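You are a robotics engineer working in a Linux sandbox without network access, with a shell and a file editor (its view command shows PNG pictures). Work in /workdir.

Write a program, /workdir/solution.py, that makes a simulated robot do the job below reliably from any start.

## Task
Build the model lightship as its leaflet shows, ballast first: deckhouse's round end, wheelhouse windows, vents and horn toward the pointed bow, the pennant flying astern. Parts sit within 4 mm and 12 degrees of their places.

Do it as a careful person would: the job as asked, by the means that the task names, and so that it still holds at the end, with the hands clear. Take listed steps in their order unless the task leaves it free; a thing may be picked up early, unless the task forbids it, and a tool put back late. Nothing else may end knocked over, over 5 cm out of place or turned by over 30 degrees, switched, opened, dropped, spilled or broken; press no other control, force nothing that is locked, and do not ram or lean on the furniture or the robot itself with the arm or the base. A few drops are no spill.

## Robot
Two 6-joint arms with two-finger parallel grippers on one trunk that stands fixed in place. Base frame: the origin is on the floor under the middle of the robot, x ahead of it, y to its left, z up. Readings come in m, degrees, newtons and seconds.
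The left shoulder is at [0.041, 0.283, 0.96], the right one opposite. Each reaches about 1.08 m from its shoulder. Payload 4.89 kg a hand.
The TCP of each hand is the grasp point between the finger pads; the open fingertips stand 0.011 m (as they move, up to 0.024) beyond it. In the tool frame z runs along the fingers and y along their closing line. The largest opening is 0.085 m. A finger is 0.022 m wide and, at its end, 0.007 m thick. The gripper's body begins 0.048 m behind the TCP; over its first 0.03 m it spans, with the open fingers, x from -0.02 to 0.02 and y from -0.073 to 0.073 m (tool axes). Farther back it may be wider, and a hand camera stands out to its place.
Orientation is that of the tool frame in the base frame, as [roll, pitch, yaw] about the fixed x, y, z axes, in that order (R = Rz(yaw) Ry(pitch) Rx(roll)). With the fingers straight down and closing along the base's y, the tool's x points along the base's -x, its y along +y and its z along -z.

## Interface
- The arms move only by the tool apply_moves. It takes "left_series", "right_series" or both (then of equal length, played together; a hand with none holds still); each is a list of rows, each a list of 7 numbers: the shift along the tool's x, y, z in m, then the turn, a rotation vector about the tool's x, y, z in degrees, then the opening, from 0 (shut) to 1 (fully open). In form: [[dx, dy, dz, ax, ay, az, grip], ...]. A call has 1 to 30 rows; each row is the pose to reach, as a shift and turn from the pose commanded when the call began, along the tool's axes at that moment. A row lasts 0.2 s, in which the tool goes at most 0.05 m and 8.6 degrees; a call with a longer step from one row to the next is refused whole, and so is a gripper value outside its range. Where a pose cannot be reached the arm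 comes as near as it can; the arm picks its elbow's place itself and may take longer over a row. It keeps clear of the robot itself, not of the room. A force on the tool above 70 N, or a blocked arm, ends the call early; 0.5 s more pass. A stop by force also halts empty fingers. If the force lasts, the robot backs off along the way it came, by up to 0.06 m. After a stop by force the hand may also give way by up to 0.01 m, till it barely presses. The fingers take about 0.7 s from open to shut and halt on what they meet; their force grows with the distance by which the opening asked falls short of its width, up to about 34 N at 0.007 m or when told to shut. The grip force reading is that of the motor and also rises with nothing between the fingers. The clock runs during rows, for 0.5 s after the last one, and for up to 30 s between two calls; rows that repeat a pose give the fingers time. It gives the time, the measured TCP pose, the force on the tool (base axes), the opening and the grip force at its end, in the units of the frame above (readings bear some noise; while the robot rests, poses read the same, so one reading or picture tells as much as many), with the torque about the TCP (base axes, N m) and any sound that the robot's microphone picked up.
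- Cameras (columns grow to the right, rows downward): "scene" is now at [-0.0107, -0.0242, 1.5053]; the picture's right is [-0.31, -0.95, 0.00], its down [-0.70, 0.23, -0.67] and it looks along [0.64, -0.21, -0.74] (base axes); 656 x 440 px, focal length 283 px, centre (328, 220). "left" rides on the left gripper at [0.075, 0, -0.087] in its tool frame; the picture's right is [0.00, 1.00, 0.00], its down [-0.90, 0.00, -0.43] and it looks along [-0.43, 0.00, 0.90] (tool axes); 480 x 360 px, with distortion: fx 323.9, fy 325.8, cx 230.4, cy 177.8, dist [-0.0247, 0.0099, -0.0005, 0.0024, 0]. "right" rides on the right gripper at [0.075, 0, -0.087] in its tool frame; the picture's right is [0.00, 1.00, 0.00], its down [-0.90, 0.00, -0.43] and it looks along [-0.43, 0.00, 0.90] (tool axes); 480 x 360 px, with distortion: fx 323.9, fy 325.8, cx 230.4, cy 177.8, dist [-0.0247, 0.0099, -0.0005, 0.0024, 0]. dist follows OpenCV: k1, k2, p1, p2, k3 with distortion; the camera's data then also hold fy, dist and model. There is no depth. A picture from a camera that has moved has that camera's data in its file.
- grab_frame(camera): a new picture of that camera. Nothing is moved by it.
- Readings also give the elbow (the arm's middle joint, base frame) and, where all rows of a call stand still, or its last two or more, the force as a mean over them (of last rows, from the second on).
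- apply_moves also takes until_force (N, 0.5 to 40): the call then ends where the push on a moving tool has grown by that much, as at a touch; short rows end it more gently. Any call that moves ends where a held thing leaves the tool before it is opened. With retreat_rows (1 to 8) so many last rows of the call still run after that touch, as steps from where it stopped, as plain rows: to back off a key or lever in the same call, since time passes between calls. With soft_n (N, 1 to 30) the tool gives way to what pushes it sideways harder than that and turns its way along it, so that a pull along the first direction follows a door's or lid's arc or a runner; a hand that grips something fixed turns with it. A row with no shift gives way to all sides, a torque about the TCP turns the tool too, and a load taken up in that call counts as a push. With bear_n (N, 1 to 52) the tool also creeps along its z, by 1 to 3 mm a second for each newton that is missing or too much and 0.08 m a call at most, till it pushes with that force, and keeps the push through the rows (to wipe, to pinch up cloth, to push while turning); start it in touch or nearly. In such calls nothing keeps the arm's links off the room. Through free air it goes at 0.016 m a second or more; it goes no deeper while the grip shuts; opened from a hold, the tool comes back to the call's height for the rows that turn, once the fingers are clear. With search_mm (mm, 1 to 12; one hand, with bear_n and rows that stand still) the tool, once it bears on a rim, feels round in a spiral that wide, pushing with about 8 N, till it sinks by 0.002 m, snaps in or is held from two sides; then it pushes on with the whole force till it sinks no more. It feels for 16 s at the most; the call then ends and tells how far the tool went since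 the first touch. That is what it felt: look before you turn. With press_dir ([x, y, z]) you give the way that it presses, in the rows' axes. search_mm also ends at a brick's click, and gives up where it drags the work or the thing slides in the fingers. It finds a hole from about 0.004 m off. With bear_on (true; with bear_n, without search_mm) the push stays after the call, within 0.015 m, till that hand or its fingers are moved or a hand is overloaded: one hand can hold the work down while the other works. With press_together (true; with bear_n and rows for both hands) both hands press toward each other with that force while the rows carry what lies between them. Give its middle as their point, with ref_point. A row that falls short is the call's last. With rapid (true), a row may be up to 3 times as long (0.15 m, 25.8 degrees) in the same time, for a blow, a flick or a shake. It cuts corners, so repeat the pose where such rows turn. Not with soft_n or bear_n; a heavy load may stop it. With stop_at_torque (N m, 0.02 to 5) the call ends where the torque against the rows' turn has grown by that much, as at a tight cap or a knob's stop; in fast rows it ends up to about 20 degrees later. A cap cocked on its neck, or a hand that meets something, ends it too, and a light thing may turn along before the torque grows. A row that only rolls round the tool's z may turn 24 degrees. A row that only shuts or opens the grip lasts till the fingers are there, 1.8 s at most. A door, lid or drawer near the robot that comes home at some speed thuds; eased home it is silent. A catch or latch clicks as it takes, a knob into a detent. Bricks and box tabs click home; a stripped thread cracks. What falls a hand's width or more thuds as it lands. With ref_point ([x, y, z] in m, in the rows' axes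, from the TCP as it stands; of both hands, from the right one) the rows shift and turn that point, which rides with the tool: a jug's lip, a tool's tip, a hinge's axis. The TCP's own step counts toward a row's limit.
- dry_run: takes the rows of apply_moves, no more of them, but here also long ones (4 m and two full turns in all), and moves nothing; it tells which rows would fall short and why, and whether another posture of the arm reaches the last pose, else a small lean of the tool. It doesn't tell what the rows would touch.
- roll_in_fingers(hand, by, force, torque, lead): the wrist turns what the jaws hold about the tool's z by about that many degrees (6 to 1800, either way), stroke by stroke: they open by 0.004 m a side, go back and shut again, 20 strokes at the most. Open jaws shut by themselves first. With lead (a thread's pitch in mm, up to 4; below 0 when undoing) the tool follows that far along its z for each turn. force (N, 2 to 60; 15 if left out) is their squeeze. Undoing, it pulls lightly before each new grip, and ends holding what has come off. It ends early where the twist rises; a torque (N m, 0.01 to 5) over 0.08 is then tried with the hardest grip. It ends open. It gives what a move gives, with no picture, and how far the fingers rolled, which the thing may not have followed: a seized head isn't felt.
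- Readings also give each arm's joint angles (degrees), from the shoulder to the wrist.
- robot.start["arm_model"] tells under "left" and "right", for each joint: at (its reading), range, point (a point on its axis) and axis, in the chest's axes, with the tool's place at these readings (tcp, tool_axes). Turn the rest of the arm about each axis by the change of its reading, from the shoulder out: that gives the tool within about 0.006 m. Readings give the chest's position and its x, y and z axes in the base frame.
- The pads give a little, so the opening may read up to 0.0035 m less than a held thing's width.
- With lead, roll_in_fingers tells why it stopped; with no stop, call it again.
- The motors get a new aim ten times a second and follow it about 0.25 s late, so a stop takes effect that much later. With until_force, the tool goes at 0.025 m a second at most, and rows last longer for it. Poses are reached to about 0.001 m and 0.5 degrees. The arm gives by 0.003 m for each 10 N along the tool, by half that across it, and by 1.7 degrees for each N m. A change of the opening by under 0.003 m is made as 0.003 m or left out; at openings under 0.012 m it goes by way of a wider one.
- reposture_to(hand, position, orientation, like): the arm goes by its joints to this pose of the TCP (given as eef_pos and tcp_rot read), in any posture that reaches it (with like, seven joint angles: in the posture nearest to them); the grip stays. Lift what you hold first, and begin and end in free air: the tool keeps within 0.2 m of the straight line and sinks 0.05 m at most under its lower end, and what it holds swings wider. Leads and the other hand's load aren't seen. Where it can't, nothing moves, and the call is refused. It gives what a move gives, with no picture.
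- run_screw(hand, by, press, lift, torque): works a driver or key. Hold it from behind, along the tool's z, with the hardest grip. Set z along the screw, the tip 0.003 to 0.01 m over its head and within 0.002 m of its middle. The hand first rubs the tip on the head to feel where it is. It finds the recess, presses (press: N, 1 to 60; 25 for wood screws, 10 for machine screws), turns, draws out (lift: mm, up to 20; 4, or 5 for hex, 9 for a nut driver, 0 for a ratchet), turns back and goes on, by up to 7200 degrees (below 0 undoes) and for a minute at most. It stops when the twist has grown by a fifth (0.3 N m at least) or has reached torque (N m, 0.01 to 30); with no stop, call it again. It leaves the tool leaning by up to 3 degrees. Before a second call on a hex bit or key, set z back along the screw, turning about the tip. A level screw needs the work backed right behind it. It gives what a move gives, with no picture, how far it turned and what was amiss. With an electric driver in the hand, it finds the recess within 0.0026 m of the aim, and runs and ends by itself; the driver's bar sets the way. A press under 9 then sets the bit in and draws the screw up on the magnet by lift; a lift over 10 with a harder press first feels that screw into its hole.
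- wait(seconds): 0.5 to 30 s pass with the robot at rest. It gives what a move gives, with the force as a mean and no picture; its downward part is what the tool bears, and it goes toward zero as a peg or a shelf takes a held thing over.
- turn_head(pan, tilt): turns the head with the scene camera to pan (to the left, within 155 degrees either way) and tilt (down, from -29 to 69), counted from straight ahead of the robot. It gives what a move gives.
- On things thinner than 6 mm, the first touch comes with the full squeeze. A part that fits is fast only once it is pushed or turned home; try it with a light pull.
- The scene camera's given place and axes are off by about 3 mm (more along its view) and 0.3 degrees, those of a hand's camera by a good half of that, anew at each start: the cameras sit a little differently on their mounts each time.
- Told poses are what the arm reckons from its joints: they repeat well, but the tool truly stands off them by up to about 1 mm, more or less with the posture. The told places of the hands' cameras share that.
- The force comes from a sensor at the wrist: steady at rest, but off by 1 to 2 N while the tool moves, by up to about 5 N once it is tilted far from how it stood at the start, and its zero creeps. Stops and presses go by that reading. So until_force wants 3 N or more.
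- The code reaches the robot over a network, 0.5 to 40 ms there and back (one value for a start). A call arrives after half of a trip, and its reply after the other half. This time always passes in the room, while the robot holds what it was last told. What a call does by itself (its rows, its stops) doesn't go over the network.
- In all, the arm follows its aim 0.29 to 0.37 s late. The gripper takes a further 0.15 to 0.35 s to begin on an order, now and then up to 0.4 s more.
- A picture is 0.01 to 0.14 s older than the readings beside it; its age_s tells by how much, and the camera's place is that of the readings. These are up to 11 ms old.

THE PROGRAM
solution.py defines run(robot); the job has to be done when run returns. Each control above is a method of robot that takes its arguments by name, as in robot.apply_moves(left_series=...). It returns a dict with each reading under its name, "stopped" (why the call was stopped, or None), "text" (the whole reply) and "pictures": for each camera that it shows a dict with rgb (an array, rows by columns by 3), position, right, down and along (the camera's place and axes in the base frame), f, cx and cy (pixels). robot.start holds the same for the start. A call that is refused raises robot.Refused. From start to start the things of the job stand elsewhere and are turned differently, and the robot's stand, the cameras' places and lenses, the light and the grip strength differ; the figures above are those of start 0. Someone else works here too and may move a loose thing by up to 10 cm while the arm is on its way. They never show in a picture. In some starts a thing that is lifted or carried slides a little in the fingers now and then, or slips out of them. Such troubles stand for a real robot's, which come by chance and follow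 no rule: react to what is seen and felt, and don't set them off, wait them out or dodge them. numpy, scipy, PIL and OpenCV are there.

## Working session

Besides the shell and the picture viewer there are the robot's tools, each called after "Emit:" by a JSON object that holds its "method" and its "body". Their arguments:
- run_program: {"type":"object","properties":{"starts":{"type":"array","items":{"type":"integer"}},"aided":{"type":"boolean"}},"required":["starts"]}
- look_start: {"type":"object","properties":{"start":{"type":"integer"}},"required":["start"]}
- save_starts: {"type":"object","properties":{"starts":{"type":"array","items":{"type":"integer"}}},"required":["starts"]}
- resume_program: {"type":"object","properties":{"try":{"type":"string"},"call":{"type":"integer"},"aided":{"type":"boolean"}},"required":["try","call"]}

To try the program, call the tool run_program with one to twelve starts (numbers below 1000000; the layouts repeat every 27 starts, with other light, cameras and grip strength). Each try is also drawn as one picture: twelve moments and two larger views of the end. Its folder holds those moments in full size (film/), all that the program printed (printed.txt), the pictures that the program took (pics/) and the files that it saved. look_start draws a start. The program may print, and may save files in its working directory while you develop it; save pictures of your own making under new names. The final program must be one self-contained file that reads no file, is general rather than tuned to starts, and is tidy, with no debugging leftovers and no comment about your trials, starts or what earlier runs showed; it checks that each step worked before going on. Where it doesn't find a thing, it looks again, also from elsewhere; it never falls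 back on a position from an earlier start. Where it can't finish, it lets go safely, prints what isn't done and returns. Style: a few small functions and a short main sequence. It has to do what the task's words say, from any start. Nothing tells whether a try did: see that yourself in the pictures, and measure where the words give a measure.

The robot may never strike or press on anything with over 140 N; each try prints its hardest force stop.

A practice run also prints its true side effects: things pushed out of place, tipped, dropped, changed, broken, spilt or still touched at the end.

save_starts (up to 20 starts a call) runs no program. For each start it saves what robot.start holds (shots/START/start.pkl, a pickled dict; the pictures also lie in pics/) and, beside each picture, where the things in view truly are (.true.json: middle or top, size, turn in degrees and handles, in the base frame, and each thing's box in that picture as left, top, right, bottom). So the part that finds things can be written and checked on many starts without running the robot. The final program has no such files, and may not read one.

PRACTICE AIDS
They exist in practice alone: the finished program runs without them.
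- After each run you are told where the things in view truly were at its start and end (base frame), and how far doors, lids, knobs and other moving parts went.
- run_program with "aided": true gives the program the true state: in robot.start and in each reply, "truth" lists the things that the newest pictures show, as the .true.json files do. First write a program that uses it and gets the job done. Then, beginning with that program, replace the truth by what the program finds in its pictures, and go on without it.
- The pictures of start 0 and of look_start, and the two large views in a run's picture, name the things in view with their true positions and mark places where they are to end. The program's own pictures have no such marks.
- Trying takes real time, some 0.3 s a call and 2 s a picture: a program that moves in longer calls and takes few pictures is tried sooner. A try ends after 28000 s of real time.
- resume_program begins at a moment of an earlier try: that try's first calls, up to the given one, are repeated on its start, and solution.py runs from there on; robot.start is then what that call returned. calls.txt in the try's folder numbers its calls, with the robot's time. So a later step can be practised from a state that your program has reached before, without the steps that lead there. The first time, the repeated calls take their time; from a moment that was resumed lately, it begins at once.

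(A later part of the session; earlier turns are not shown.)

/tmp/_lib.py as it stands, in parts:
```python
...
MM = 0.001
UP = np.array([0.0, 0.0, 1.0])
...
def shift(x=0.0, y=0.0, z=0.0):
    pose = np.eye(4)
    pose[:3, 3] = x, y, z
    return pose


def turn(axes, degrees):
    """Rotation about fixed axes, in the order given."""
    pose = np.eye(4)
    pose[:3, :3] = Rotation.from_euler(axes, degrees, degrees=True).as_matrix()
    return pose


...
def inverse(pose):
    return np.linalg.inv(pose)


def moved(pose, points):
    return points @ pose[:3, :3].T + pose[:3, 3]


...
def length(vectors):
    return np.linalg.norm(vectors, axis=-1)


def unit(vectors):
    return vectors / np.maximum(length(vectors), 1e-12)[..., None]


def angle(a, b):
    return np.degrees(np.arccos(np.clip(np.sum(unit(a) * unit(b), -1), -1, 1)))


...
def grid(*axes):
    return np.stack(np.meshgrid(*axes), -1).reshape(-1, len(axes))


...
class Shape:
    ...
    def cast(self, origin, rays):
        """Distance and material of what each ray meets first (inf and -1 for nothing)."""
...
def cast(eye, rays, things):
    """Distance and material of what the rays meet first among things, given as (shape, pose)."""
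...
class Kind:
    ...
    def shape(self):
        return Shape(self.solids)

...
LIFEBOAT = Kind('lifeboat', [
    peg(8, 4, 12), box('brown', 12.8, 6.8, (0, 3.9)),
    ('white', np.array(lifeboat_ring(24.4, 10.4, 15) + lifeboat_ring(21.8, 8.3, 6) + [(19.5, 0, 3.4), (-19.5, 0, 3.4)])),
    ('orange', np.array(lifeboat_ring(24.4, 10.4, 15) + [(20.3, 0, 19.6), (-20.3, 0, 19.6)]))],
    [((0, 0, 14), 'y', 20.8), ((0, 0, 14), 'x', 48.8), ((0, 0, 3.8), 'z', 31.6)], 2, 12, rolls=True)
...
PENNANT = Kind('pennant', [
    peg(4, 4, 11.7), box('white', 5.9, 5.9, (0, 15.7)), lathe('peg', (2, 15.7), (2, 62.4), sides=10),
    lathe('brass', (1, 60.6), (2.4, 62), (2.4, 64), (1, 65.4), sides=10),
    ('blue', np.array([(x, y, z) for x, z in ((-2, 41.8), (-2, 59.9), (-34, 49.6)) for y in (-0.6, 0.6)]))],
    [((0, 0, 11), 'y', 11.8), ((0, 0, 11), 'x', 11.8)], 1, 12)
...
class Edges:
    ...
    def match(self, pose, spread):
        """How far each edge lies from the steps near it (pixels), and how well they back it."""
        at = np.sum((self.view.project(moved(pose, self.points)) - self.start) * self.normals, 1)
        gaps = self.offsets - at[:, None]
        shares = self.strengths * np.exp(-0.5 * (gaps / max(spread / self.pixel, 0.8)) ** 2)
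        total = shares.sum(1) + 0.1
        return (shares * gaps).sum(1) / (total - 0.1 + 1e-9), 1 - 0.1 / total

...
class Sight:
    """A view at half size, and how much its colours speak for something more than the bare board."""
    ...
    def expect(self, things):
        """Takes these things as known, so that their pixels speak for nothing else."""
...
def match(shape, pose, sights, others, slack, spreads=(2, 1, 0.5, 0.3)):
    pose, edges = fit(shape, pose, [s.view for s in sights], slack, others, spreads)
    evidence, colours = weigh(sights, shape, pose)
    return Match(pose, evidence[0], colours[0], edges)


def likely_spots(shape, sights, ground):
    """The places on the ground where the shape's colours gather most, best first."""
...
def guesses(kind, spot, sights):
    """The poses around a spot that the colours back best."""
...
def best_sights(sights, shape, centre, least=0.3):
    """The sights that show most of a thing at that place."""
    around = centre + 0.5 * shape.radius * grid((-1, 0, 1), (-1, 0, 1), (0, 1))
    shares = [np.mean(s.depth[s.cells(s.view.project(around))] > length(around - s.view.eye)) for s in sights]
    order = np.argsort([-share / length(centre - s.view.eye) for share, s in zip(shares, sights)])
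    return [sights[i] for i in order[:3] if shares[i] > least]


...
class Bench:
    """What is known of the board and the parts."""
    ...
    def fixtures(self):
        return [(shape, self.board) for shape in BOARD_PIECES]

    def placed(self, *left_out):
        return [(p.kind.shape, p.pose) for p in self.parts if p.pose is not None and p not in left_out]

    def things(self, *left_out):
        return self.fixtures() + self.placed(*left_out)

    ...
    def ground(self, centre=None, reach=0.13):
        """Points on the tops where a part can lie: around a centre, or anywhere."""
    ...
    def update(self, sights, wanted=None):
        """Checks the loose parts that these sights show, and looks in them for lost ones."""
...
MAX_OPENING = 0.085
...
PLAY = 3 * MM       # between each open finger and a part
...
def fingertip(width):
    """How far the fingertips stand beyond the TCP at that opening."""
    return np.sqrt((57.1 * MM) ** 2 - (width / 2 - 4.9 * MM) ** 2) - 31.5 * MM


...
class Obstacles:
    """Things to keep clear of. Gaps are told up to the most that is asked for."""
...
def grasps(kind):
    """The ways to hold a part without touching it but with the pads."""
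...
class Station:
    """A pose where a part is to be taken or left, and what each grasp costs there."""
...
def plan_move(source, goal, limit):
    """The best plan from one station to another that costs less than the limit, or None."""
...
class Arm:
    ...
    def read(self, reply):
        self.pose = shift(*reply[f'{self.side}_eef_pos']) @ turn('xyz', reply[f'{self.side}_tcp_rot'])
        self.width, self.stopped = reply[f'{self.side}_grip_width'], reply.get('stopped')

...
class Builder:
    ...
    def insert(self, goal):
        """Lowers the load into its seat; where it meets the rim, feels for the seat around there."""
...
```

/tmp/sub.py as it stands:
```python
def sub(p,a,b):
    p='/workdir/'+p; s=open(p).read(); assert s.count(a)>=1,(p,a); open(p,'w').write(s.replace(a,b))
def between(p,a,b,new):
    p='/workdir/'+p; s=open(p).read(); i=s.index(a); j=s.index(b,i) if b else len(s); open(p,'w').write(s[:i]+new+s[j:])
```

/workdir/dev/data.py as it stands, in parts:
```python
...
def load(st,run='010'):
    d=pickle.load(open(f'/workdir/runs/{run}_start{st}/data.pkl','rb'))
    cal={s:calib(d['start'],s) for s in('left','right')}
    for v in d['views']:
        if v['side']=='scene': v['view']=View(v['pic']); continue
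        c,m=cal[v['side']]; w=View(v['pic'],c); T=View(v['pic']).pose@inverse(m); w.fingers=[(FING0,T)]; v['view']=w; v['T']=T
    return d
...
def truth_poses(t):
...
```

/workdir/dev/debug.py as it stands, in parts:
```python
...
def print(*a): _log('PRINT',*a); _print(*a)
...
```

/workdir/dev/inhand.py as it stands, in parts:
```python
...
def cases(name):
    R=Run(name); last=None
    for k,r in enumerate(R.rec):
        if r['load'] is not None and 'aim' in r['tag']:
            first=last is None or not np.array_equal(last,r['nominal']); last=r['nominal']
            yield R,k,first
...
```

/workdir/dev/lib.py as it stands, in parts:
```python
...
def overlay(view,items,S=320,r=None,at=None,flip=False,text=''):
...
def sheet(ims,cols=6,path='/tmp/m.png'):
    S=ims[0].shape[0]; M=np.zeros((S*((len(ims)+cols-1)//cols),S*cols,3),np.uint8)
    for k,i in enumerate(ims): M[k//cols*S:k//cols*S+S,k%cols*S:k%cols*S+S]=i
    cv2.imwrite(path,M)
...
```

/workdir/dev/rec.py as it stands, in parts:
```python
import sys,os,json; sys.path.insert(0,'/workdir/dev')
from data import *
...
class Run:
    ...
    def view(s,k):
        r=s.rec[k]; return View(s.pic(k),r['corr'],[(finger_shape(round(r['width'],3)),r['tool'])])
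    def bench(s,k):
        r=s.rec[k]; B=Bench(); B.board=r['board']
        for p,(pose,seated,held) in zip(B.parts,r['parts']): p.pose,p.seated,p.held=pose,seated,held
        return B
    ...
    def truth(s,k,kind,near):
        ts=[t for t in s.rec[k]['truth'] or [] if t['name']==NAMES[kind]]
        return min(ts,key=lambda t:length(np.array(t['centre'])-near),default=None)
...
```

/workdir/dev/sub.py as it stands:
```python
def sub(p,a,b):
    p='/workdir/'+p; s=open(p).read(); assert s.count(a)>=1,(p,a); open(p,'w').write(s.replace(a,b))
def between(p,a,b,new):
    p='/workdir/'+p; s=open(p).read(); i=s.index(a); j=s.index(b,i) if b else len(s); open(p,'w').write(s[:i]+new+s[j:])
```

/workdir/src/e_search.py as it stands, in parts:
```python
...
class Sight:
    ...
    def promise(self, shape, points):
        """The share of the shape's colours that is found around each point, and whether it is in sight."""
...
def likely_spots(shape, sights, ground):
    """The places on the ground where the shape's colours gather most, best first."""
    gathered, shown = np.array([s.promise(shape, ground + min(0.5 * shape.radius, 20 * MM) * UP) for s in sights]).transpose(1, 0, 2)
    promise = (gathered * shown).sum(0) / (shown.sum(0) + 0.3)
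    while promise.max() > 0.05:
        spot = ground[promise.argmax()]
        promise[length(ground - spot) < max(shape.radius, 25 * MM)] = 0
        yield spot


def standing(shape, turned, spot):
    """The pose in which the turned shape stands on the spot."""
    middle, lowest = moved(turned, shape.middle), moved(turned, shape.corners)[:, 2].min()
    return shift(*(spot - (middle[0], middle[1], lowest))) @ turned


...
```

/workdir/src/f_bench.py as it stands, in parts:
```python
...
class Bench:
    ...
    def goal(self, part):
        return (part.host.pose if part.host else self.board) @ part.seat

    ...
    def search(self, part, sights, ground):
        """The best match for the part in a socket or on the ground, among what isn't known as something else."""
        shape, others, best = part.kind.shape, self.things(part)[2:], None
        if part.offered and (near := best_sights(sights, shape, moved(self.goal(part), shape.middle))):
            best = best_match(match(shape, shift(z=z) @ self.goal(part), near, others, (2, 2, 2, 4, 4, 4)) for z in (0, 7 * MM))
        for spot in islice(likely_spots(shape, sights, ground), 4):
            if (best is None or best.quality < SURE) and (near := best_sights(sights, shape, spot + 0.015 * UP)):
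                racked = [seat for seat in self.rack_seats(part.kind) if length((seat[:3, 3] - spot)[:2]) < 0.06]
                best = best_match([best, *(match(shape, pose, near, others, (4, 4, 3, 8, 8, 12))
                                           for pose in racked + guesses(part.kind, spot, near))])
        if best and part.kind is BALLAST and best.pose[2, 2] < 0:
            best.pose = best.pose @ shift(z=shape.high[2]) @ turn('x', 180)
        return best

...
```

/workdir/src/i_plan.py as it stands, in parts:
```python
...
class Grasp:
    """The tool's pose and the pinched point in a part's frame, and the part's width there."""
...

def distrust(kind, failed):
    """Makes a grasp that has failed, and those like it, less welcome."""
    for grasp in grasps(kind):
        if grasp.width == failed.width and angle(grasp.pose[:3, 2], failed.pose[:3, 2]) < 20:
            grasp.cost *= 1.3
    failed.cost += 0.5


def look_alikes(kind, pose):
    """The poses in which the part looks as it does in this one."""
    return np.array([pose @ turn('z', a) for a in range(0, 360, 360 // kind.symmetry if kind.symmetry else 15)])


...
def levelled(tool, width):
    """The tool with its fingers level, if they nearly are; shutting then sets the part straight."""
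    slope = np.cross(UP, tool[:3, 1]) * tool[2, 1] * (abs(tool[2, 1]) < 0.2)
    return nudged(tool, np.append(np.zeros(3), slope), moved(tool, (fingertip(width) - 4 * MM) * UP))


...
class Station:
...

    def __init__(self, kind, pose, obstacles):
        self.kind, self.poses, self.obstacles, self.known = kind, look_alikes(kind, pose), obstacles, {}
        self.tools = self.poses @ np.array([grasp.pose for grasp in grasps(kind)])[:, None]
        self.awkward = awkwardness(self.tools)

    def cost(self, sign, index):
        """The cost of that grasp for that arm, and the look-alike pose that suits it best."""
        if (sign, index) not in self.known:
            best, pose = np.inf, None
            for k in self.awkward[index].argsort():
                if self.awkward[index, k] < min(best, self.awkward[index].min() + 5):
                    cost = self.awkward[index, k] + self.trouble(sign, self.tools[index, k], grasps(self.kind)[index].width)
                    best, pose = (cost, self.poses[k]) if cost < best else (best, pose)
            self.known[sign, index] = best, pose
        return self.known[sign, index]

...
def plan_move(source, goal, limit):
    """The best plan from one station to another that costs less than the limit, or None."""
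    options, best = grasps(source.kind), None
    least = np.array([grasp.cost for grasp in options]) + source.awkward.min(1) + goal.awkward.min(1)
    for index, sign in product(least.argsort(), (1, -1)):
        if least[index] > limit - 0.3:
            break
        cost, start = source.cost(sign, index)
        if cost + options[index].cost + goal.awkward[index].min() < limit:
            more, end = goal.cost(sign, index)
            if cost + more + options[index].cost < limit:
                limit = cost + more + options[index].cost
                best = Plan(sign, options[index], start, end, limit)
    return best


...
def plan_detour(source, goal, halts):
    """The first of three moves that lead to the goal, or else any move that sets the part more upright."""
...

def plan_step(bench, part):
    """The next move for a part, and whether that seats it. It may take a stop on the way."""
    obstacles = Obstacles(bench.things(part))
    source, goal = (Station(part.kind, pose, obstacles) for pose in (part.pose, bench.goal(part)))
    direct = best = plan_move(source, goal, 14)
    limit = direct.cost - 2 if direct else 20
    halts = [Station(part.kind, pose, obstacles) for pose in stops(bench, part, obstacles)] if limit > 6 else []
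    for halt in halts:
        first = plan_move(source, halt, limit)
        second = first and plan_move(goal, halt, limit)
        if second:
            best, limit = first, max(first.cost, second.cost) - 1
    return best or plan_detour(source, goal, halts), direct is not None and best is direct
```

```bash
cd /workdir && export OMP_NUM_THREADS=1 && cat > /tmp/a.py <<'E'
import sys; sys.path.insert(0,'/workdir/dev')
from rec import *
R=Run(130)
ims=[]
for k in (1,2,5,6,89,90,101,102,103,104,107,108):
    t=R.truth(k,PENNANT,np.zeros(3)); t.setdefault('tilt',0)
    ims.append(overlay(R.view(k),[(PENNANT.shape,truth_poses(t)[0])],S=240,text=str(k)))
sheet(ims)
for ks in (range(0,12),range(100,124)):
    B=R.bench(ks[-1]+ (1 if ks[-1]<123 else 0)); part=B.parts[8]
    mc=np.array([105.,105,85]); sights=[]
    for k in ks:
        s=Sight(R.view(k),B.fixtures(),mc); mc=s.mat_colour; s.expect(B.placed()); sights.append(s)
    print([ (p.kind.name[:5],(moved(inverse(B.board),p.centre)*1000).round().tolist()) for p in B.parts if p.pose is not None and not p.seated])
    for spot in islice(likely_spots(PENNANT.shape,sights,B.ground()),8):
        near=best_sights(sights,PENNANT.shape,spot+.015*UP)
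        ms=[match(PENNANT.shape,p,near,B.things(part)[2:],(4,4,3,8,8,12)) for p in guesses(PENNANT,spot,near)] if near else []
        print((moved(inverse(B.board),spot)*1000).round(),[sights.index(s) for s in near],[f'{m.evidence:.0f} c{m.colours:.1f} e{m.edges:.2f} t{angle(m.pose[:3,2],UP):.0f}' for m in ms[:4]])
E
python3 /tmp/a.py; grep -n "search pennant" runs/014_start130/log.txt | cut -c1-150
```

```text
[('balla', [-262.0, -212.0, 15.0]), ('deckh', [412.0, 30.0, 15.0]), ('cowl ', [20.0, -131.0, 25.0]), ('cowl ', [140.0, -83.0, 25.0]), ('lifeb', [-84.0, -178.0, 16.0]), ('funne', [232.0, -190.0, 11.0]), ('wheel', [434.0, -121.0, 19.0]), ('fog h', [138.0, -203.0, 4.0]), ('windl', [313.0, -174.0, 20.0]), ('skyli', [-306.0, 88.0, 17.0]), ('mast', [380.0, -121.0, 69.0]), ('mast', [-369.0, -121.0, 70.0]), ('lante', [-300.0, -66.0, 20.0]), ('lante', [-331.0, 42.0, 19.0])]
[-460.   15.   -6.] [1, 0, 2] ['62 c0.1 e0.37 t85']
[-480.   55.   -6.] [1, 0, 2] ['-145 c-0.2 e0.38 t177', '-101 c-0.2 e0.39 t92', '119 c0.3 e0.40 t177', '-25 c-0.0 e0.37 t177']
[-470.  -70.   -6.] [1, 0, 3] []
[-450.  -30.   -6.] [1, 0, 2] ['-120 c-0.2 e0.43 t103']
[-520.   75.   -6.] [1] ['552 c1.0 e0.51 t145', '222 c0.7 e0.60 t173', '-1 c-0.0 e0.52 t155']
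[-500. -105.   -6.] [1, 0] ['178 c0.4 e0.54 t170']
[-415.    0.   -0.] [1, 2, 0] []
[-345.  140.    0.] [1, 2] ['1094 c2.4 e0.77 t1', '1085 c2.4 e0.77 t1', '1105 c2.4 e0.77 t1']
[('windl', [313.0, -174.0, 19.0]), ('skyli', [-306.0, 88.0, 16.0]), ('mast', [381.0, -120.0, 69.0]), ('mast', [-370.0, -120.0, 68.0]), ('lante', [-301.0, -66.0, 18.0]), ('lante', [-331.0, 42.0, 19.0])]
[-465.   20.   -6.] [2, 1, 4] ['-71 c-0.1 e0.30 t94', '-92 c-0.2 e0.38 t81']
[-460.  -25.   -6.] [1, 0, 2] ['-27 c-0.1 e0.36 t86']
[-470.  -70.   -6.] [1, 0] []
[-520.   65.   -6.] [2, 1] ['47 c0.1 e0.30 t92']
[-345.  140.   -0.] [2, 3, 8] ['1463 c2.6 e0.78 t0', '1462 c2.6 e0.78 t0', '1462 c2.6 e0.79 t0', '1379 c2.5 e0.68 t0']
[-475.   65.   -6.] [2, 1, 3] []
[-540. -120.   -6.] [1] ['236 c0.4 e0.55 t155']
[-420.    0.   -0.] [1, 2, 4] []
13:[39 51 103 v11]    search pennant None
17:[39 51 112 v11]    search pennant None
61:[153 277 459 v36]    search pennant q0.76 c2.5 e0.51 at [-331.3 -225.7    2.3] tilt 57
62:[153 277 462 v36]    search pennant q0.76 c2.5 e0.51 at [-331.3 -225.7    2.3] tilt 57
```

View /tmp/m.png

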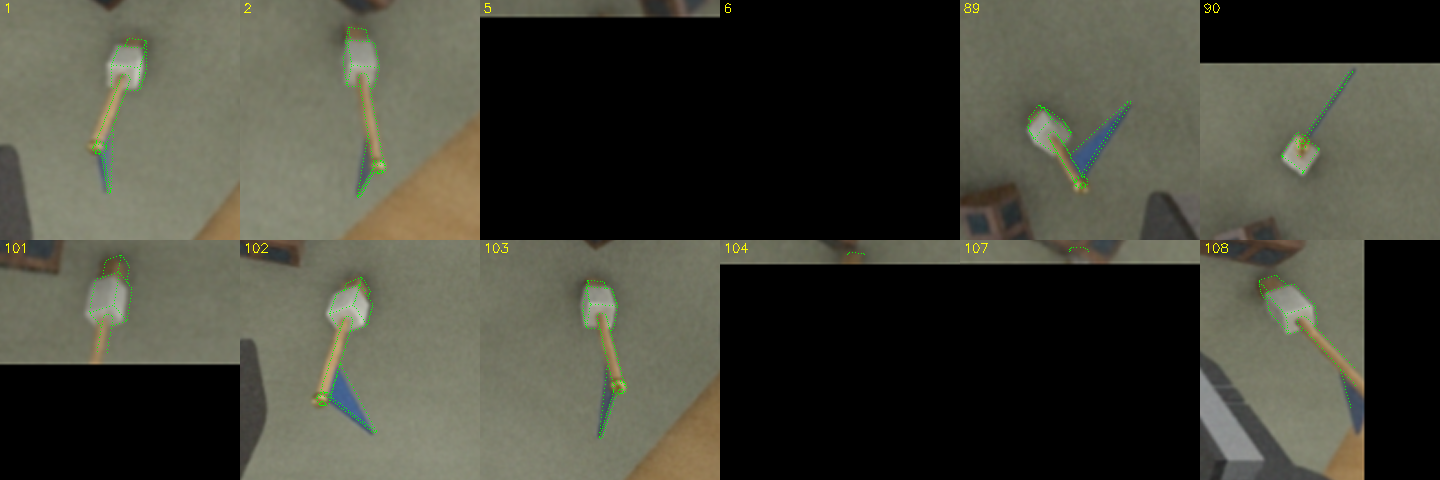

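```bash
cd /workdir && export OMP_NUM_THREADS=1 && cat > /tmp/a.py <<'E'
import sys; sys.path.insert(0,'/workdir/dev')
from rec import *
R=Run(139)
ims=[]
for k in (51,52,53,54,55,56,57,58):
    B=R.bench(min(k+1,58) if k!=53 else 53); p=B.parts[4]
    pose=p.pose if p.pose is not None else R.bench(58).parts[4].pose
    ims.append(overlay(R.view(k),[(LIFEBOAT.shape,pose)],S=360,r=90,text=str(k)))
    print(k,R.truth(k,LIFEBOAT,np.zeros(3)), (inverse(B.board)@pose).round(3).tolist())
sheet(ims,4)
E
python3 /tmp/a.py | cut -c1-330
```

```text
51 {'name': 'lifeboat', 'centre': [0.625, 0.022, 0.762], 'size': [0.048, 0.021, 0.032], 'yaw': 112.0, 'tilt': 0, 'foot_top_z': [0.746, 0.777]} [[-0.956, 0.293, -0.002, -0.055], [-0.293, -0.956, 0.031, -0.173], [0.007, 0.03, 1.0, 0.013], [0.0, 0.0, 0.0, 1.0]]
52 {'name': 'lifeboat', 'centre': [0.625, 0.022, 0.762], 'size': [0.048, 0.021, 0.032], 'yaw': 112.0, 'tilt': 0, 'foot_top_z': [0.746, 0.777]} [[-0.955, 0.297, 0.009, -0.055], [-0.297, -0.955, 0.002, -0.173], [0.009, -0.001, 1.0, 0.012], [0.0, 0.0, 0.0, 1.0]]
53 {'name': 'lifeboat', 'centre': [0.625, 0.022, 0.762], 'size': [0.048, 0.021, 0.032], 'yaw': 112.0, 'tilt': 0, 'foot_top_z': [0.746, 0.777]} [[-0.955, 0.297, 0.009, -0.055], [-0.297, -0.955, 0.002, -0.173], [0.009, -0.001, 1.0, 0.012], [0.0, 0.0, 0.0, 1.0]]
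54 {'name': 'lifeboat', 'centre': [0.665, 0.02, 0.754], 'size': [0.048, 0.021, 0.032], 'yaw': 77.0, 'tilt': 77, 'foot_top_z': [0.74, 0.767]} [[-0.956, -0.078, 0.283, -0.05], [0.293, -0.223, 0.93, -0.137], [-0.01, 0.972, 0.236, 0.007], [0.0, 0.0, 0.0, 1.0]]
55 {'name': 'lifeboat', 'centre': [0.665, 0.02, 0.754], 'size': [0.048, 0.021, 0.032], 'yaw': 77.0, 'tilt': 77, 'foot_top_z': [0.74, 0.767]} [[-0.957, -0.076, 0.279, -0.05], [0.288, -0.175, 0.941, -0.136], [-0.023, 0.982, 0.19, 0.007], [0.0, 0.0, 0.0, 1.0]]
56 {'name': 'lifeboat', 'centre': [0.665, 0.02, 0.754], 'size': [0.048, 0.021, 0.032], 'yaw': 77.0, 'tilt': 77, 'foot_top_z': [0.74, 0.767]} [[-0.957, -0.076, 0.279, -0.05], [0.288, -0.175, 0.941, -0.136], [-0.023, 0.982, 0.19, 0.007], [0.0, 0.0, 0.0, 1.0]]
57 {'name': 'lifeboat', 'centre': [0.665, 0.02, 0.754], 'size': [0.048, 0.021, 0.032], 'yaw': 77.0, 'tilt': 77, 'foot_top_z': [0.74, 0.767]} [[-0.956, -0.078, 0.283, -0.05], [0.293, -0.223, 0.93, -0.136], [-0.01, 0.972, 0.236, 0.007], [0.0, 0.0, 0.0, 1.0]]
58 {'name': 'lifeboat', 'centre': [0.665, 0.02, 0.754], 'size': [0.048, 0.021, 0.032], 'yaw': 77.0, 'tilt': 77, 'foot_top_z': [0.74, 0.767]} [[-0.956, -0.078, 0.283, -0.05], [0.293, -0.223, 0.93, -0.136], [-0.01, 0.972, 0.236, 0.007], [0.0, 0.0, 0.0, 1.0]]
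```

View /tmp/m.png

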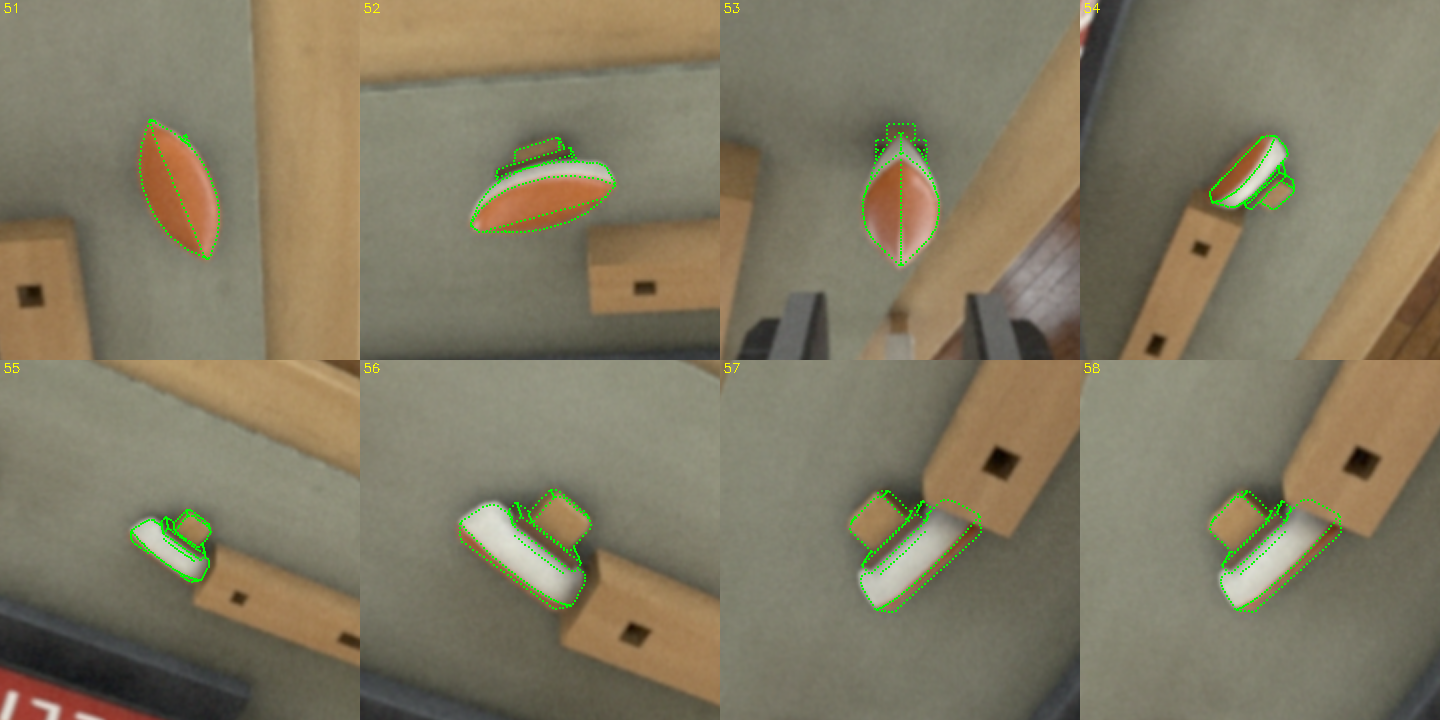

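```bash
cd /workdir && export OMP_NUM_THREADS=1 && cat > /tmp/e.py <<'E'
exec(open('/workdir/dev/sub.py').read())
sub('src/i_plan.py',"(abs(tool[2, 1]) < 0.2)","(abs(tool[2, 1]) < 0.3)")
sub('src/e_search.py',"""    promise = (gathered * shown).sum(0) / (shown.sum(0) + 0.3)
""","""    promise = (gathered * shown).sum(0) / (shown.sum(0) + 0.3)
    promise[ground[:, 2] < np.median(ground[:, 2]) - 3 * MM] *= 0.6
""")
sub('src/f_bench.py',"islice(likely_spots(shape, sights, ground), 4)","islice(likely_spots(shape, sights, ground), 10)")
E
python3 /tmp/e.py
cat > dev/montecarlo.py <<'E'
import sys,time; sys.path.insert(0,'/workdir/dev')
from plantest import *
def case(seed):
    rng=np.random.default_rng(seed)
    while True:
        s=int(rng.integers(27)); B=bench(s); i=seed%15; p=B.parts[i]
        if p.pose is None: continue
        for q in B.parts[:i]: q.pose=B.goal(q); q.seated=True
        ob=Obstacles(B.things(p)[2:]); k=p.kind
        rests=k.rests[1:]; h=np.array([moved(r,k.shape.centre_of_mass)[2]-moved(r,k.shape.corners)[:,2].min() for r in rests]); w=h**-3
        for _ in range(30):
            r=int(rng.choice(len(rests),p=w/w.sum())); a=rng.random()*6.283; d=np.array([np.cos(a),np.sin(a),0]); R=turn('z',rng.random()*360)@rests[r]
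            for dist in np.arange(rng.uniform(.015,.05),0,-.002):
                c=p.centre+d*dist; l=moved(inverse(B.board),c)*1000
                if l[1]<-228 or l[0]>505: continue
                c[2]=B.board[2,3]-(.006 if abs(l[0])>420 or l[1]<-200 else 0)
                pose=standing(k.shape,R,c)
                if ob.gap(moved(pose,k.shape.skin),.01)>0 and Obstacles(B.fixtures()[:2]).gap(moved(pose,k.shape.skin),.01)>-.0005:
                    p.pose=pose; return s,B,p,r+1,ob.gap(moved(pose,k.shape.skin),.05)
def chain(B,p):
    out=[]
    for hop in range(5):
        t0=time.time(); pl,fin=plan_step(B,p)
        if not pl: out.append('NONE'); break
        out.append(f"{'LR'[pl.sign<0]}{pl.cost:.1f} w{pl.grasp.width*1000:.0f}/{angle((pl.source@pl.grasp.pose)[:3,2],-UP):.0f},{angle((pl.goal@pl.grasp.pose)[:3,2],-UP):.0f}"+('' if fin else f' t{angle(pl.goal[:3,2],UP):.0f}'))
        if fin: break
        p.pose=pl.goal
    else: out.append('NONE-LOOP')
    return out
if __name__=='__main__':
    for seed in map(int,sys.argv[1:]):
        s,B,p,r,gap=case(seed); t=time.time()
        head=f"{seed} L{s} {p.kind.name} rest{r} up{p.pose[2,:3].round(1).tolist()} at {(moved(inverse(B.board),p.centre)[:2]*1000).round().astype(int).tolist()} gap {gap*1000:.0f}"
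        print(head,' | '.join(chain(B,p)),f'{time.time()-t:.0f}s',flush=True)
E
(python3 dev/montecarlo.py $(seq 0 2 149) > /tmp/mc0.txt 2>&1 &) ; (python3 dev/montecarlo.py $(seq 1 2 149) > /tmp/mc1.txt 2>&1 &) ; sleep 560; cat /tmp/mc0.txt /tmp/mc1.txt | sort -k3,3 -k1n | cut -c1-200
```

```text
0 L22 ballast rest1 up[0.0, -1.0, 0.0] at [-276, -170] gap 4 R7.8 w32/30,30 t90 | L9.4 w60/45,45 t0 | R3.7 w26/15,15 22s
15 L25 ballast rest2 up[0.0, 0.0, -1.0] at [-337, -199] gap 32 R7.1 w26/45,45 t90 | R4.1 w26/45,45 t0 | R1.9 w26/0,0 25s
30 L2 ballast rest1 up[0.0, -1.0, 0.0] at [-339, -24] gap 26 L5.2 w32/15,15 t90 | R7.7 w60/45,45 t0 | R2.6 w60/0,0 16s
45 L24 ballast rest1 up[0.0, -1.0, 0.0] at [-226, 10] gap 13 L6.3 w32/15,15 t90 | R7.9 w60/45,45 t0 | R2.0 w26/0,0 17s
60 L4 ballast rest1 up[0.0, -1.0, 0.0] at [-366, -166] gap 0 R5.8 w32/15,15 t90 | R7.7 w60/45,45 t0 | R2.0 w26/0,0 19s
2 L22 cowl vent rest2 up[0.3, 0.9, 0.0] at [173, -67] gap 19 R8.1 w49/4,4 t89 | L14.4 w13/44,45 t0 | R0.9 w15/15,15 19s
3 L21 cowl vent rest2 up[0.3, 0.9, 0.0] at [35, -113] gap 1 R14.9 w13/44,45 t0 | R0.5 w15/0,0 5s
17 L20 cowl vent rest1 up[-1.0, 0.0, 0.0] at [184, -198] gap 45 R15.4 w13/45,45 t0 | L3.2 w18/15,15 14s
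18 L10 cowl vent rest5 up[0.8, -0.6, 0.0] at [-199, -82] gap 0 R14.9 w13/44,45 t0 | R1.1 w18/0,0 6s
32 L23 cowl vent rest4 up[1.0, -0.0, 0.0] at [290, 40] gap 45 R8.5 w18/44,45 2s
33 L23 cowl vent rest4 up[1.0, -0.0, 0.0] at [-183, -158] gap 13 L4.9 w49/1,1 t89 | R8.9 w18/44,45 9s
47 L2 cowl vent rest6 up[0.8, 0.6, 0.0] at [289, -227] gap 50 R14.9 w13/44,45 t0 | L0.8 w15/0,0 6s
48 L3 cowl vent rest5 up[0.8, -0.6, 0.0] at [-200, -84] gap 0 NONE 7s
62 L12 cowl vent rest6 up[0.8, 0.6, 0.0] at [282, 40] gap 47 R6.5 w49/5,5 t89 | R15.3 w13/29,60 t0 | R1.0 w15/0,0 15s
63 L12 cowl vent rest8 up[-0.5, -0.9, 0.2] at [-79, 107] gap 0 NONE 10s
1 L12 deckhouse rest3 up[0.0, -1.0, 0.0] at [277, 44] gap 5 NONE 9s
16 L14 deckhouse rest1 up[0.0, 0.0, -1.0] at [275, 145] gap 1 R10.5 w50/30,60 t90 | R4.9 w50/45,45 4s
31 L14 deckhouse rest1 up[0.0, 0.0, -1.0] at [331, 107] gap 48 R9.4 w50/30,60 t90 | R4.9 w50/45,45 6s
46 L13 deckhouse rest1 up[0.0, 0.0, -1.0] at [280, 83] gap 0 R9.8 w50/15,75 t90 | L4.9 w50/45,45 3s
61 L11 deckhouse rest2 up[0.0, 1.0, 0.0] at [394, -28] gap 50 NONE 4s
7 L25 fog horn rest7 up[-0.6, -0.5, 0.6] at [333, 116] gap 50 R12.1 w12/27,45 8s
22 L20 fog horn rest1 up[0.1, 1.0, 0.0] at [352, -175] gap 22 L13.6 w28/45,45 t0 | R4.4 w12/0,0 6s
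37 L4 fog horn rest3 up[0.2, -0.3, -0.9] at [232, -153] gap 2 R12.2 w12/57,45 t90 | L11.5 w12/45,45 7s
52 L26 fog horn rest2 up[0.1, -1.0, 0.0] at [323, -227] gap 50 R13.9 w28/60,30 12s
5 L18 funnel rest1 up[1.0, 0.0, -0.0] at [126, -227] gap 9 R3.6 w21/0,0 t90 | R5.1 w22/30,60 19s
20 L24 funnel rest1 up[1.0, 0.0, -0.0] at [411, -106] gap 0 R7.9 w22/30,60 3s
35 L2 funnel rest1 up[1.0, 0.0, -0.0] at [382, -168] gap 0 L8.0 w22/60,30 4s
50 L21 funnel rest1 up[1.0, 0.0, -0.0] at [363, -36] gap 12 R4.4 w21/15,15 t90 | R5.5 w22/30,60 15s
13 L24 lantern rest2 up[0.7, 0.0, -0.7] at [-194, 85] gap 26 L9.8 w23/18,62 t89 | L7.1 w24/44,45 71s
14 L4 lantern rest1 up[1.0, 0.0, 0.0] at [-298, 93] gap 50 L7.3 w24/29,60 4s
28 L17 lantern rest2 up[0.7, 0.0, -0.7] at [-223, -13] gap 24 L14.2 w23/42,46 t89 | L7.1 w24/44,45 75s
29 L25 lantern rest1 up[1.0, 0.0, 0.0] at [-324, 105] gap 50 L3.3 w24/15,1 t89 | R7.3 w24/29,60 102s
43 L13 lantern rest1 up[1.0, 0.0, 0.0] at [-242, 15] gap 40 L7.4 w24/44,45 4s
44 L18 lantern rest1 up[1.0, 0.0, 0.0] at [-330, -86] gap 1 L8.7 w23/29,60 99s
58 L13 lantern rest2 up[0.7, 0.0, -0.7] at [-282, -18] gap 50 L6.1 w23/39,16 t89 | R7.2 w24/29,60 80s
59 L21 lantern rest2 up[0.7, 0.0, -0.7] at [-337, -21] gap 50 L5.7 w23/15,31 t89 | L7.3 w24/44,45 100s
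4 L19 lifeboat rest1 up[0.0, 1.0, 0.2] at [8, -85] gap 8 L14.6 w32/33,33 t76 | L8.3 w49/31,45 t0 | R4.2 w21/30,30 17s
19 L15 lifeboat rest2 up[0.0, -0.4, -0.9] at [-164, -167] gap 12 NONE 9s
34 L1 lifeboat rest2 up[0.0, -0.4, -0.9] at [-32, -155] gap 21 NONE 4s
49 L1 lifeboat rest1 up[0.0, 1.0, 0.2] at [-23, -186] gap 38 R8.6 w49/46,30 t0 | R4.1 w21/30,30 8s
11 L3 mast rest1 up[1.0, 0.0, 0.0] at [420, -99] gap 12 R4.0 w16/1,1 t89 | R6.2 w16/29,60 25s
12 L16 mast rest1 up[1.0, 0.0, 0.0] at [-384, -154] gap 7 L7.1 w16/29,60 3s
26 L23 mast rest1 up[1.0, 0.0, 0.0] at [358, -82] gap 11 R3.7 w16/1,1 t89 | R6.1 w16/29,60 29s
27 L0 mast rest1 up[1.0, 0.0, 0.0] at [-405, -88] gap 13 L3.8 w16/1,1 t89 | L6.1 w16/44,45 29s
41 L17 mast rest1 up[1.0, 0.0, 0.0] at [409, -158] gap 5 L6.4 w16/44,45 1s
42 L2 mast rest1 up[1.0, 0.0, 0.0] at [-385, -151] gap 8 L3.6 w16/1,1 t89 | L6.1 w16/44,45 33s
56 L9 mast rest1 up[1.0, 0.0, 0.0] at [383, -86] gap 11 R6.8 w16/15,1 t89 | R6.2 w16/29,60 23s
57 L1 mast rest1 up[1.0, 0.0, 0.0] at [-380, -143] gap 2 L5.8 w16/59,30 1s
8 L19 pennant rest6 up[0.9, 0.0, 0.4] at [-350, -180] gap 29 L7.9 w12/48,15 0s
23 L0 pennant rest4 up[-0.8, -0.6, -0.1] at [-237, -165] gap 0 NONE 2s
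38 L6 pennant rest1 up[0.0, 1.0, 0.0] at [-316, -223] gap 50 L16.0 w12/30,60 t0 | L2.7 w12/0,0 2s
53 L20 pennant rest3 up[-1.0, 0.0, 0.0] at [-386, -196] gap 27 L7.4 w12/0,0 t90 | R15.0 w12/30,60 t0 | L2.6 w12/0,0 10s
10 L20 skylight rest1 up[0.0, -0.5, -0.9] at [-272, -155] gap 0 NONE 13s
25 L13 skylight rest1 up[0.0, -0.5, -0.9] at [-290, 116] gap 50 NONE 10s
40 L15 skylight rest3 up[0.0, -0.8, 0.6] at [-230, 45] gap 38 L2.7 w34/24,30 t0 | R2.2 w30/0,0 3s
55 L26 skylight rest4 up[1.0, 0.0, 0.1] at [43, -215] gap 50 L6.0 w30/26,60 t0 | R1.9 w30/0,0 7s
6 L12 wheelhouse rest2 up[1.0, 0.0, 0.1] at [69, -199] gap 34 R4.5 w40/40,45 1s
21 L8 wheelhouse rest4 up[0.0, 1.0, 0.1] at [302, 122] gap 50 R1.3 w36/5,5 t85 | L5.4 w36/25,60 t0 | R0.5 w40/0,0 9s
36 L10 wheelhouse rest2 up[1.0, 0.0, 0.1] at [234, -167] gap 1 R2.9 w36/5,5 t85 | R4.5 w40/40,45 1s
51 L10 wheelhouse rest2 up[1.0, 0.0, 0.1] at [181, -187] gap 34 R4.7 w40/40,45 0s
9 L11 windlass rest1 up[1.0, 0.0, -0.1] at [274, -199] gap 50 R10.5 w24/53,45 t0 | R1.4 w17/0,0 9s
24 L10 windlass rest1 up[1.0, 0.0, -0.1] at [301, -81] gap 7 R10.8 w24/53,45 t0 | R1.4 w17/0,0 8s
39 L26 windlass rest2 up[0.0, -1.0, -0.0] at [233, -154] gap 1 R10.9 w17/33,60 t0 | R1.6 w17/0,0 6s
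54 L8 windlass rest2 up[0.0, -1.0, -0.0] at [236, -148] gap 0 NONE 12s
```

```bash
cd /workdir && export OMP_NUM_THREADS=1 && pkill -f montecarlo; cat /tmp/mc0.txt /tmp/mc1.txt | wc -l; grep -h NONE /tmp/mc0.txt /tmp/mc1.txt | awk '$1>63' | cut -c1-200
cat > dev/mcsource.py <<'E'
import sys,time; sys.path.insert(0,'/workdir/dev')
from montecarlo import *
import os,collections
def get(seed,C={}):
    if not C and os.path.exists('/tmp/cases.pkl'): C.update(pickle.load(open('/tmp/cases.pkl','rb')))
    s,board,parts,r,gap=C[seed]; B=Bench(); B.board=board
    for p,(pose,seated) in zip(B.parts,parts): p.pose,p.seated=pose,seated
    return s,B,B.parts[seed%15],r,gap
if __name__=='__main__':
  if sys.argv[1]=='make':
    C={}
    for seed in range(900):
        s,B,p,r,gap=case(seed); C[seed]=s,B.board,[(q.pose,q.seated) for q in B.parts],r,gap
    pickle.dump(C,open('/tmp/cases.pkl','wb'))
  else:
   for i in map(int,sys.argv[1:]):
    bad=[]; t=time.time()
    for seed in range(i,900,15):
        s,B,p,r,gap=get(seed); st=Station(p.kind,p.pose,Obstacles(B.things(p)))
        if not plan_move(st,st,22): bad.append(f'{seed}:r{r}g{gap*1000:.0f}')
    print(p.kind.name,len(grasps(p.kind)),len(bad),' '.join(bad),f'{time.time()-t:.0f}s',flush=True)
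E
time python3 dev/mcsource.py make; (python3 dev/mcsource.py 0 1 2 3 4 5 6 > /tmp/s0.txt &); timeout 400 python3 dev/mcsource.py 7 8 9 10 11 13; cat /tmp/s0.txt
```

```text
72
68 L13 pennant rest4 up[-0.8, -0.6, -0.1] at [-182, -188] gap 38 NONE 3s
76 L15 deckhouse rest3 up[0.0, -1.0, 0.0] at [407, 48] gap 50 NONE 2s
fog horn 4926 6 142:r1g0 157:r7g1 667:r6g1 727:r6g48 847:r5g2 892:r7g0 51s
pennant 1748 22 23:r4g0 68:r4g38 98:r4g50 158:r3g29 248:r3g10 293:r4g50 323:r4g19 338:r5g23 443:r4g50 473:r2g41 503:r1g1 518:r5g0 563:r5g24 593:r4g1 623:r4g0 653:r2g1 698:r5g33 713:r2g0 758:r3g1 773:r4g6 788:r4g30 848:r3g0 24s
windlass 3262 5 54:r2g0 249:r4g1 354:r1g0 534:r4g1 669:r1g1 37s
skylight 2880 26 10:r1g0 25:r1g50 130:r1g50 145:r1g30 190:r1g17 205:r1g35 220:r1g0 235:r1g22 265:r1g1 295:r1g1 385:r2g1 415:r3g7 430:r3g1 445:r1g35 490:r1g20 505:r3g1 535:r1g32 580:r1g15 655:r1g50 700:r1g0 715:r1g47 790:r5g0 805:r1g21 820:r3g0 850:r1g33 880:r1g1 61s
mast 1418 5 146:r1g2 236:r1g5 341:r1g5 551:r1g1 566:r1g4 223s
ballast 4800 0  19s
deckhouse 3407 17 1:r3g5 61:r2g50 76:r3g50 91:r3g50 226:r2g50 256:r3g2 271:r3g49 286:r2g18 316:r2g23 391:r3g12 616:r3g1 661:r3g0 676:r2g31 766:r2g1 811:r2g50 826:r2g50 871:r2g49 8s
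cowl vent 8968 7 227:r4g5 407:r2g1 512:r8g2 557:r3g2 767:r4g1 842:r8g0 887:r2g0 78s
cowl vent 8968 16 48:r5g0 63:r8g0 138:r5g1 168:r1g1 243:r7g8 288:r3g2 318:r6g12 498:r7g1 558:r1g7 693:r1g1 708:r8g12 738:r5g0 753:r2g1 798:r5g0 813:r4g0 888:r1g0 108s
lifeboat 2880 23 19:r2g12 124:r2g1 154:r2g0 199:r1g0 214:r1g2 244:r2g6 259:r1g1 364:r2g2 439:r1g1 469:r3g16 514:r2g15 529:r1g22 544:r2g1 559:r2g14 574:r2g21 604:r1g29 619:r1g1 649:r2g17 664:r2g30 739:r2g14 754:r1g1 799:r2g1 859:r2g2 91s
real	0m12.742s
user	0m12.475s
sys	0m0.127s
```

```bash
cd /workdir && export OMP_NUM_THREADS=1 && cat > /tmp/e.py <<'E'
exec(open('/workdir/dev/sub.py').read())
P='src/i_plan.py'
sub(P,'''def distrust(kind, failed):''','''def makeshift_grasps(part):
    """Grasps from above across a part just as it lies, wherever two of its sides face each other."""
    shape, found = part.kind.shape, []
    ground = moved(part.pose, shape.corners)[:, 2].min()
    for yaw, aside, (lean, rise) in product(range(0, 360, 10), np.arange(-shape.radius, shape.radius, 4 * MM),
                                            ((0, 2), (0, 8), (-30, 7.5), (30, 7.5))):
        tips = shift(*part.centre[:2], ground + rise * MM) @ turn('z', yaw) @ shift(aside) @ turn('y', 180 + lean)
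        points = moved(inverse(tips) @ part.pose, shape.edge)
        points = points[(np.abs(points[:, 0]) < 11 * MM) & (points[:, 2] < 0)]
        low, high = points[:, 1].min(initial=1), points[:, 1].max(initial=-1)
        points = points[(np.abs(points[:, 0]) < 8 * MM) & (points[:, 2] < -1.5 * MM)]
        one, other = (points[np.abs(points[:, 1] - side) < 0.4 * MM] for side in (low, high))
        if len(one) and len(other) and 6 * MM < high - low < MAX_OPENING - 2 * PLAY:
            skew = length((one[:, None] - other)[..., ::2]).min() / (high - low)
            way, width = inverse(part.pose) @ tips, round(high - low, 3)
            centre = moved(way, (one.mean(0) + other.mean(0)) / 2)
            if skew < 0.3:
                found.append(Grasp(way @ shift(0, (low + high) / 2, -fingertip(width)), centre, width,
                                   25 * skew + length(centre - shape.centre_of_mass) / (10 * MM)))
    return found


def distrust(kind, failed):''')
sub(P,'''    def __init__(self, kind, pose, obstacles):
        self.kind, self.poses, self.obstacles, self.known = kind, look_alikes(kind, pose), obstacles, {}
        self.tools = self.poses @ np.array([grasp.pose for grasp in grasps(kind)])[:, None]
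''','''    def __init__(self, kind, pose, obstacles, options=None):
        self.kind, self.poses, self.obstacles, self.known = kind, look_alikes(kind, pose), obstacles, {}
        self.grasps = options or grasps(kind)
        self.tools = self.poses @ np.array([grasp.pose for grasp in self.grasps])[:, None]
''')
sub(P,"grasps(self.kind)[index].width","self.grasps[index].width")
sub(P,"options, best = grasps(source.kind), None","options, best = source.grasps, None")
sub(P,'''def plan_step(bench, part):''','''def plan_makeshift(part, halts, obstacles):
    """A rough move that lays a part down where it has room, and less upside down if possible."""
    options = makeshift_grasps(part)
    source = Station(part.kind, part.pose, obstacles, options)
    plans = [plan_move(source, Station(part.kind, shift(z=6 * MM) @ halt.poses[0], obstacles, options), 30)
             for halt in halts if halt.poses[0, 2, 2] < 0.9 or part.pose[2, 2] > 0.9]
    return min(filter(None, plans), key=lambda plan: plan.cost - 20 * plan.goal[2, 2], default=None)


def plan_step(bench, part):''')
sub(P,"    return best or plan_detour(source, goal, halts), direct is not None and best is direct","""    best = best or plan_detour(source, goal, halts) or plan_makeshift(part, halts, obstacles)
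    return best, direct is not None and best is direct""")
sub('dev/mcsource.py',"        if not plan_move(st,st,22): bad.append(f'{seed}:r{r}g{gap*1000:.0f}')","""        if not plan_move(st,st,22):
            st=Station(p.kind,p.pose,st.obstacles,makeshift_grasps(p)); pl=plan_move(st,st,40)
            bad.append(f'{seed}:r{r}g{gap*1000:.0f}'+(f'=w{pl.grasp.width*1000:.0f}c{pl.grasp.cost:.0f}' if pl else '=NONE'))""")
E
python3 /tmp/e.py; (python3 dev/mcsource.py 2 3 4 5 6 13 > /tmp/s0.txt &); timeout 570 python3 dev/mcsource.py 7 8 9 10 11; cat /tmp/s0.txt
```

```text
fog horn 4926 6 142:r1g0=w41c2 157:r7g1=w41c2 667:r6g1=w40c5 727:r6g48=w36c1 847:r5g2=w17c2 892:r7g0=w36c1 87s
pennant 1748 22 23:r4g0=NONE 68:r4g38=w71c1 98:r4g50=w71c1 158:r3g29=w77c2 248:r3g10=w8c3 293:r4g50=w71c1 323:r4g19=w71c1 338:r5g23=w71c1 443:r4g50=w29c2 473:r2g41=w12c1 503:r1g1=NONE 518:r5g0=w29c2 563:r5g24=w71c1 593:r4g1=NONE 623:r4g0=w29c2 653:r2g1=w12c2 698:r5g33=w71c2 713:r2g0=NONE 758:r3g1=NONE 773:r4g6=w30c2 788:r4g30=w29c2 848:r3g0=NONE 35s
windlass 3262 5 54:r2g0=w23c2 249:r4g1=w26c2 354:r1g0=w38c2 534:r4g1=w26c2 669:r1g1=w26c1 43s
skylight 2880 26 10:r1g0=w34c1 25:r1g50=w44c1 130:r1g50=w34c1 145:r1g30=w44c2 190:r1g17=w44c1 205:r1g35=w31c2 220:r1g0=w31c3 235:r1g22=w44c1 265:r1g1=w32c2 295:r1g1=w44c1 385:r2g1=w38c1 415:r3g7=w31c1 430:r3g1=w34c2 445:r1g35=w31c2 490:r1g20=w34c1 505:r3g1=w31c2 535:r1g32=w31c3 580:r1g15=w32c2 655:r1g50=w44c1 700:r1g0=w44c1 715:r1g47=w44c1 790:r5g0=w38c2 805:r1g21=w32c1 820:r3g0=w31c2 850:r1g33=w44c1 880:r1g1=w32c2 90s
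cowl vent 8968 7 227:r4g5=w49c1 407:r2g1=w49c4 512:r8g2=w19c1 557:r3g2=NONE 767:r4g1=NONE 842:r8g0=w19c1 887:r2g0=w36c3 120s
cowl vent 8968 16 48:r5g0=w19c1 63:r8g0=NONE 138:r5g1=w46c7 168:r1g1=w8c3 243:r7g8=NONE 288:r3g2=NONE 318:r6g12=NONE 498:r7g1=NONE 558:r1g7=NONE 693:r1g1=w14c2 708:r8g12=w50c1 738:r5g0=w39c1 753:r2g1=NONE 798:r5g0=NONE 813:r4g0=w48c4 888:r1g0=w17c2 133s
lifeboat 2880 23 19:r2g12=w39c7 124:r2g1=w45c0 154:r2g0=w48c4 199:r1g0=w40c1 214:r1g2=w41c4 244:r2g6=NONE 259:r1g1=w40c1 364:r2g2=w36c6 439:r1g1=w41c2 469:r3g16=w41c1 514:r2g15=w36c6 529:r1g22=w41c3 544:r2g1=w32c7 559:r2g14=w16c3 574:r2g21=w46c1 604:r1g29=w41c2 619:r1g1=w41c2 649:r2g17=NONE 664:r2g30=NONE 739:r2g14=w38c8 754:r1g1=w40c1 799:r2g1=NONE 859:r2g2=NONE 134s
ouse 3610 0  6s
```

```bash
cd /workdir && export OMP_NUM_THREADS=1 && cat > dev/mcshow.py <<'E'
import sys; sys.path.insert(0,'/workdir/dev')
from mcsource import *
def top(B,p,text,S=240,r=.11):
    c=p.centre; eye=c+5*UP; g=grid(np.linspace(-r,r,S),np.linspace(r,-r,S),[0])@B.board[:3,:3].T+c
    d,m=cast(eye,unit(g-eye),B.things()); d2,m2=cast(eye,unit(g-eye),[(p.kind.shape,p.pose)])
    h=np.clip((eye[2]+unit(g-eye)[:,2]*d-B.board[2,3]+.01)/.13,0,1)**.6*255
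    im=np.repeat(h.reshape(S,S,1),3,2).astype('u1'); im[(m2>=0).reshape(S,S),2]=255
    cv2.putText(im,text,(3,12),0,.4,(0,255,255),1); return im
if __name__=='__main__':
    ims=[]
    for seed in map(int,sys.argv[1:]):
        s,B,p,r,gap=get(seed); ims.append(top(B,p,f'{seed} {(moved(inverse(B.board),p.centre)[:2]*1000).round()} {p.pose[2,:3].round(1)}'))
    sheet(ims)
E
python3 dev/mcshow.py 23 503 593 713 758 848 473 158 557 767 63 243 288 318 498 558 753 798 244 649 664 799 859 604; cat /tmp/s0.txt | tail -3; pgrep -f mcsource
```

```text
cowl vent 8968 16 48:r5g0=w19c1 63:r8g0=NONE 138:r5g1=w46c7 168:r1g1=w8c3 243:r7g8=NONE 288:r3g2=NONE 318:r6g12=NONE 498:r7g1=NONE 558:r1g7=NONE 693:r1g1=w14c2 708:r8g12=w50c1 738:r5g0=w39c1 753:r2g1=NONE 798:r5g0=NONE 813:r4g0=w48c4 888:r1g0=w17c2 133s
lifeboat 2880 23 19:r2g12=w39c7 124:r2g1=w45c0 154:r2g0=w48c4 199:r1g0=w40c1 214:r1g2=w41c4 244:r2g6=NONE 259:r1g1=w40c1 364:r2g2=w36c6 439:r1g1=w41c2 469:r3g16=w41c1 514:r2g15=w36c6 529:r1g22=w41c3 544:r2g1=w32c7 559:r2g14=w16c3 574:r2g21=w46c1 604:r1g29=w41c2 619:r1g1=w41c2 649:r2g17=NONE 664:r2g30=NONE 739:r2g14=w38c8 754:r1g1=w40c1 799:r2g1=NONE 859:r2g2=NONE 134s
ouse 3610 0  6s
2435
```

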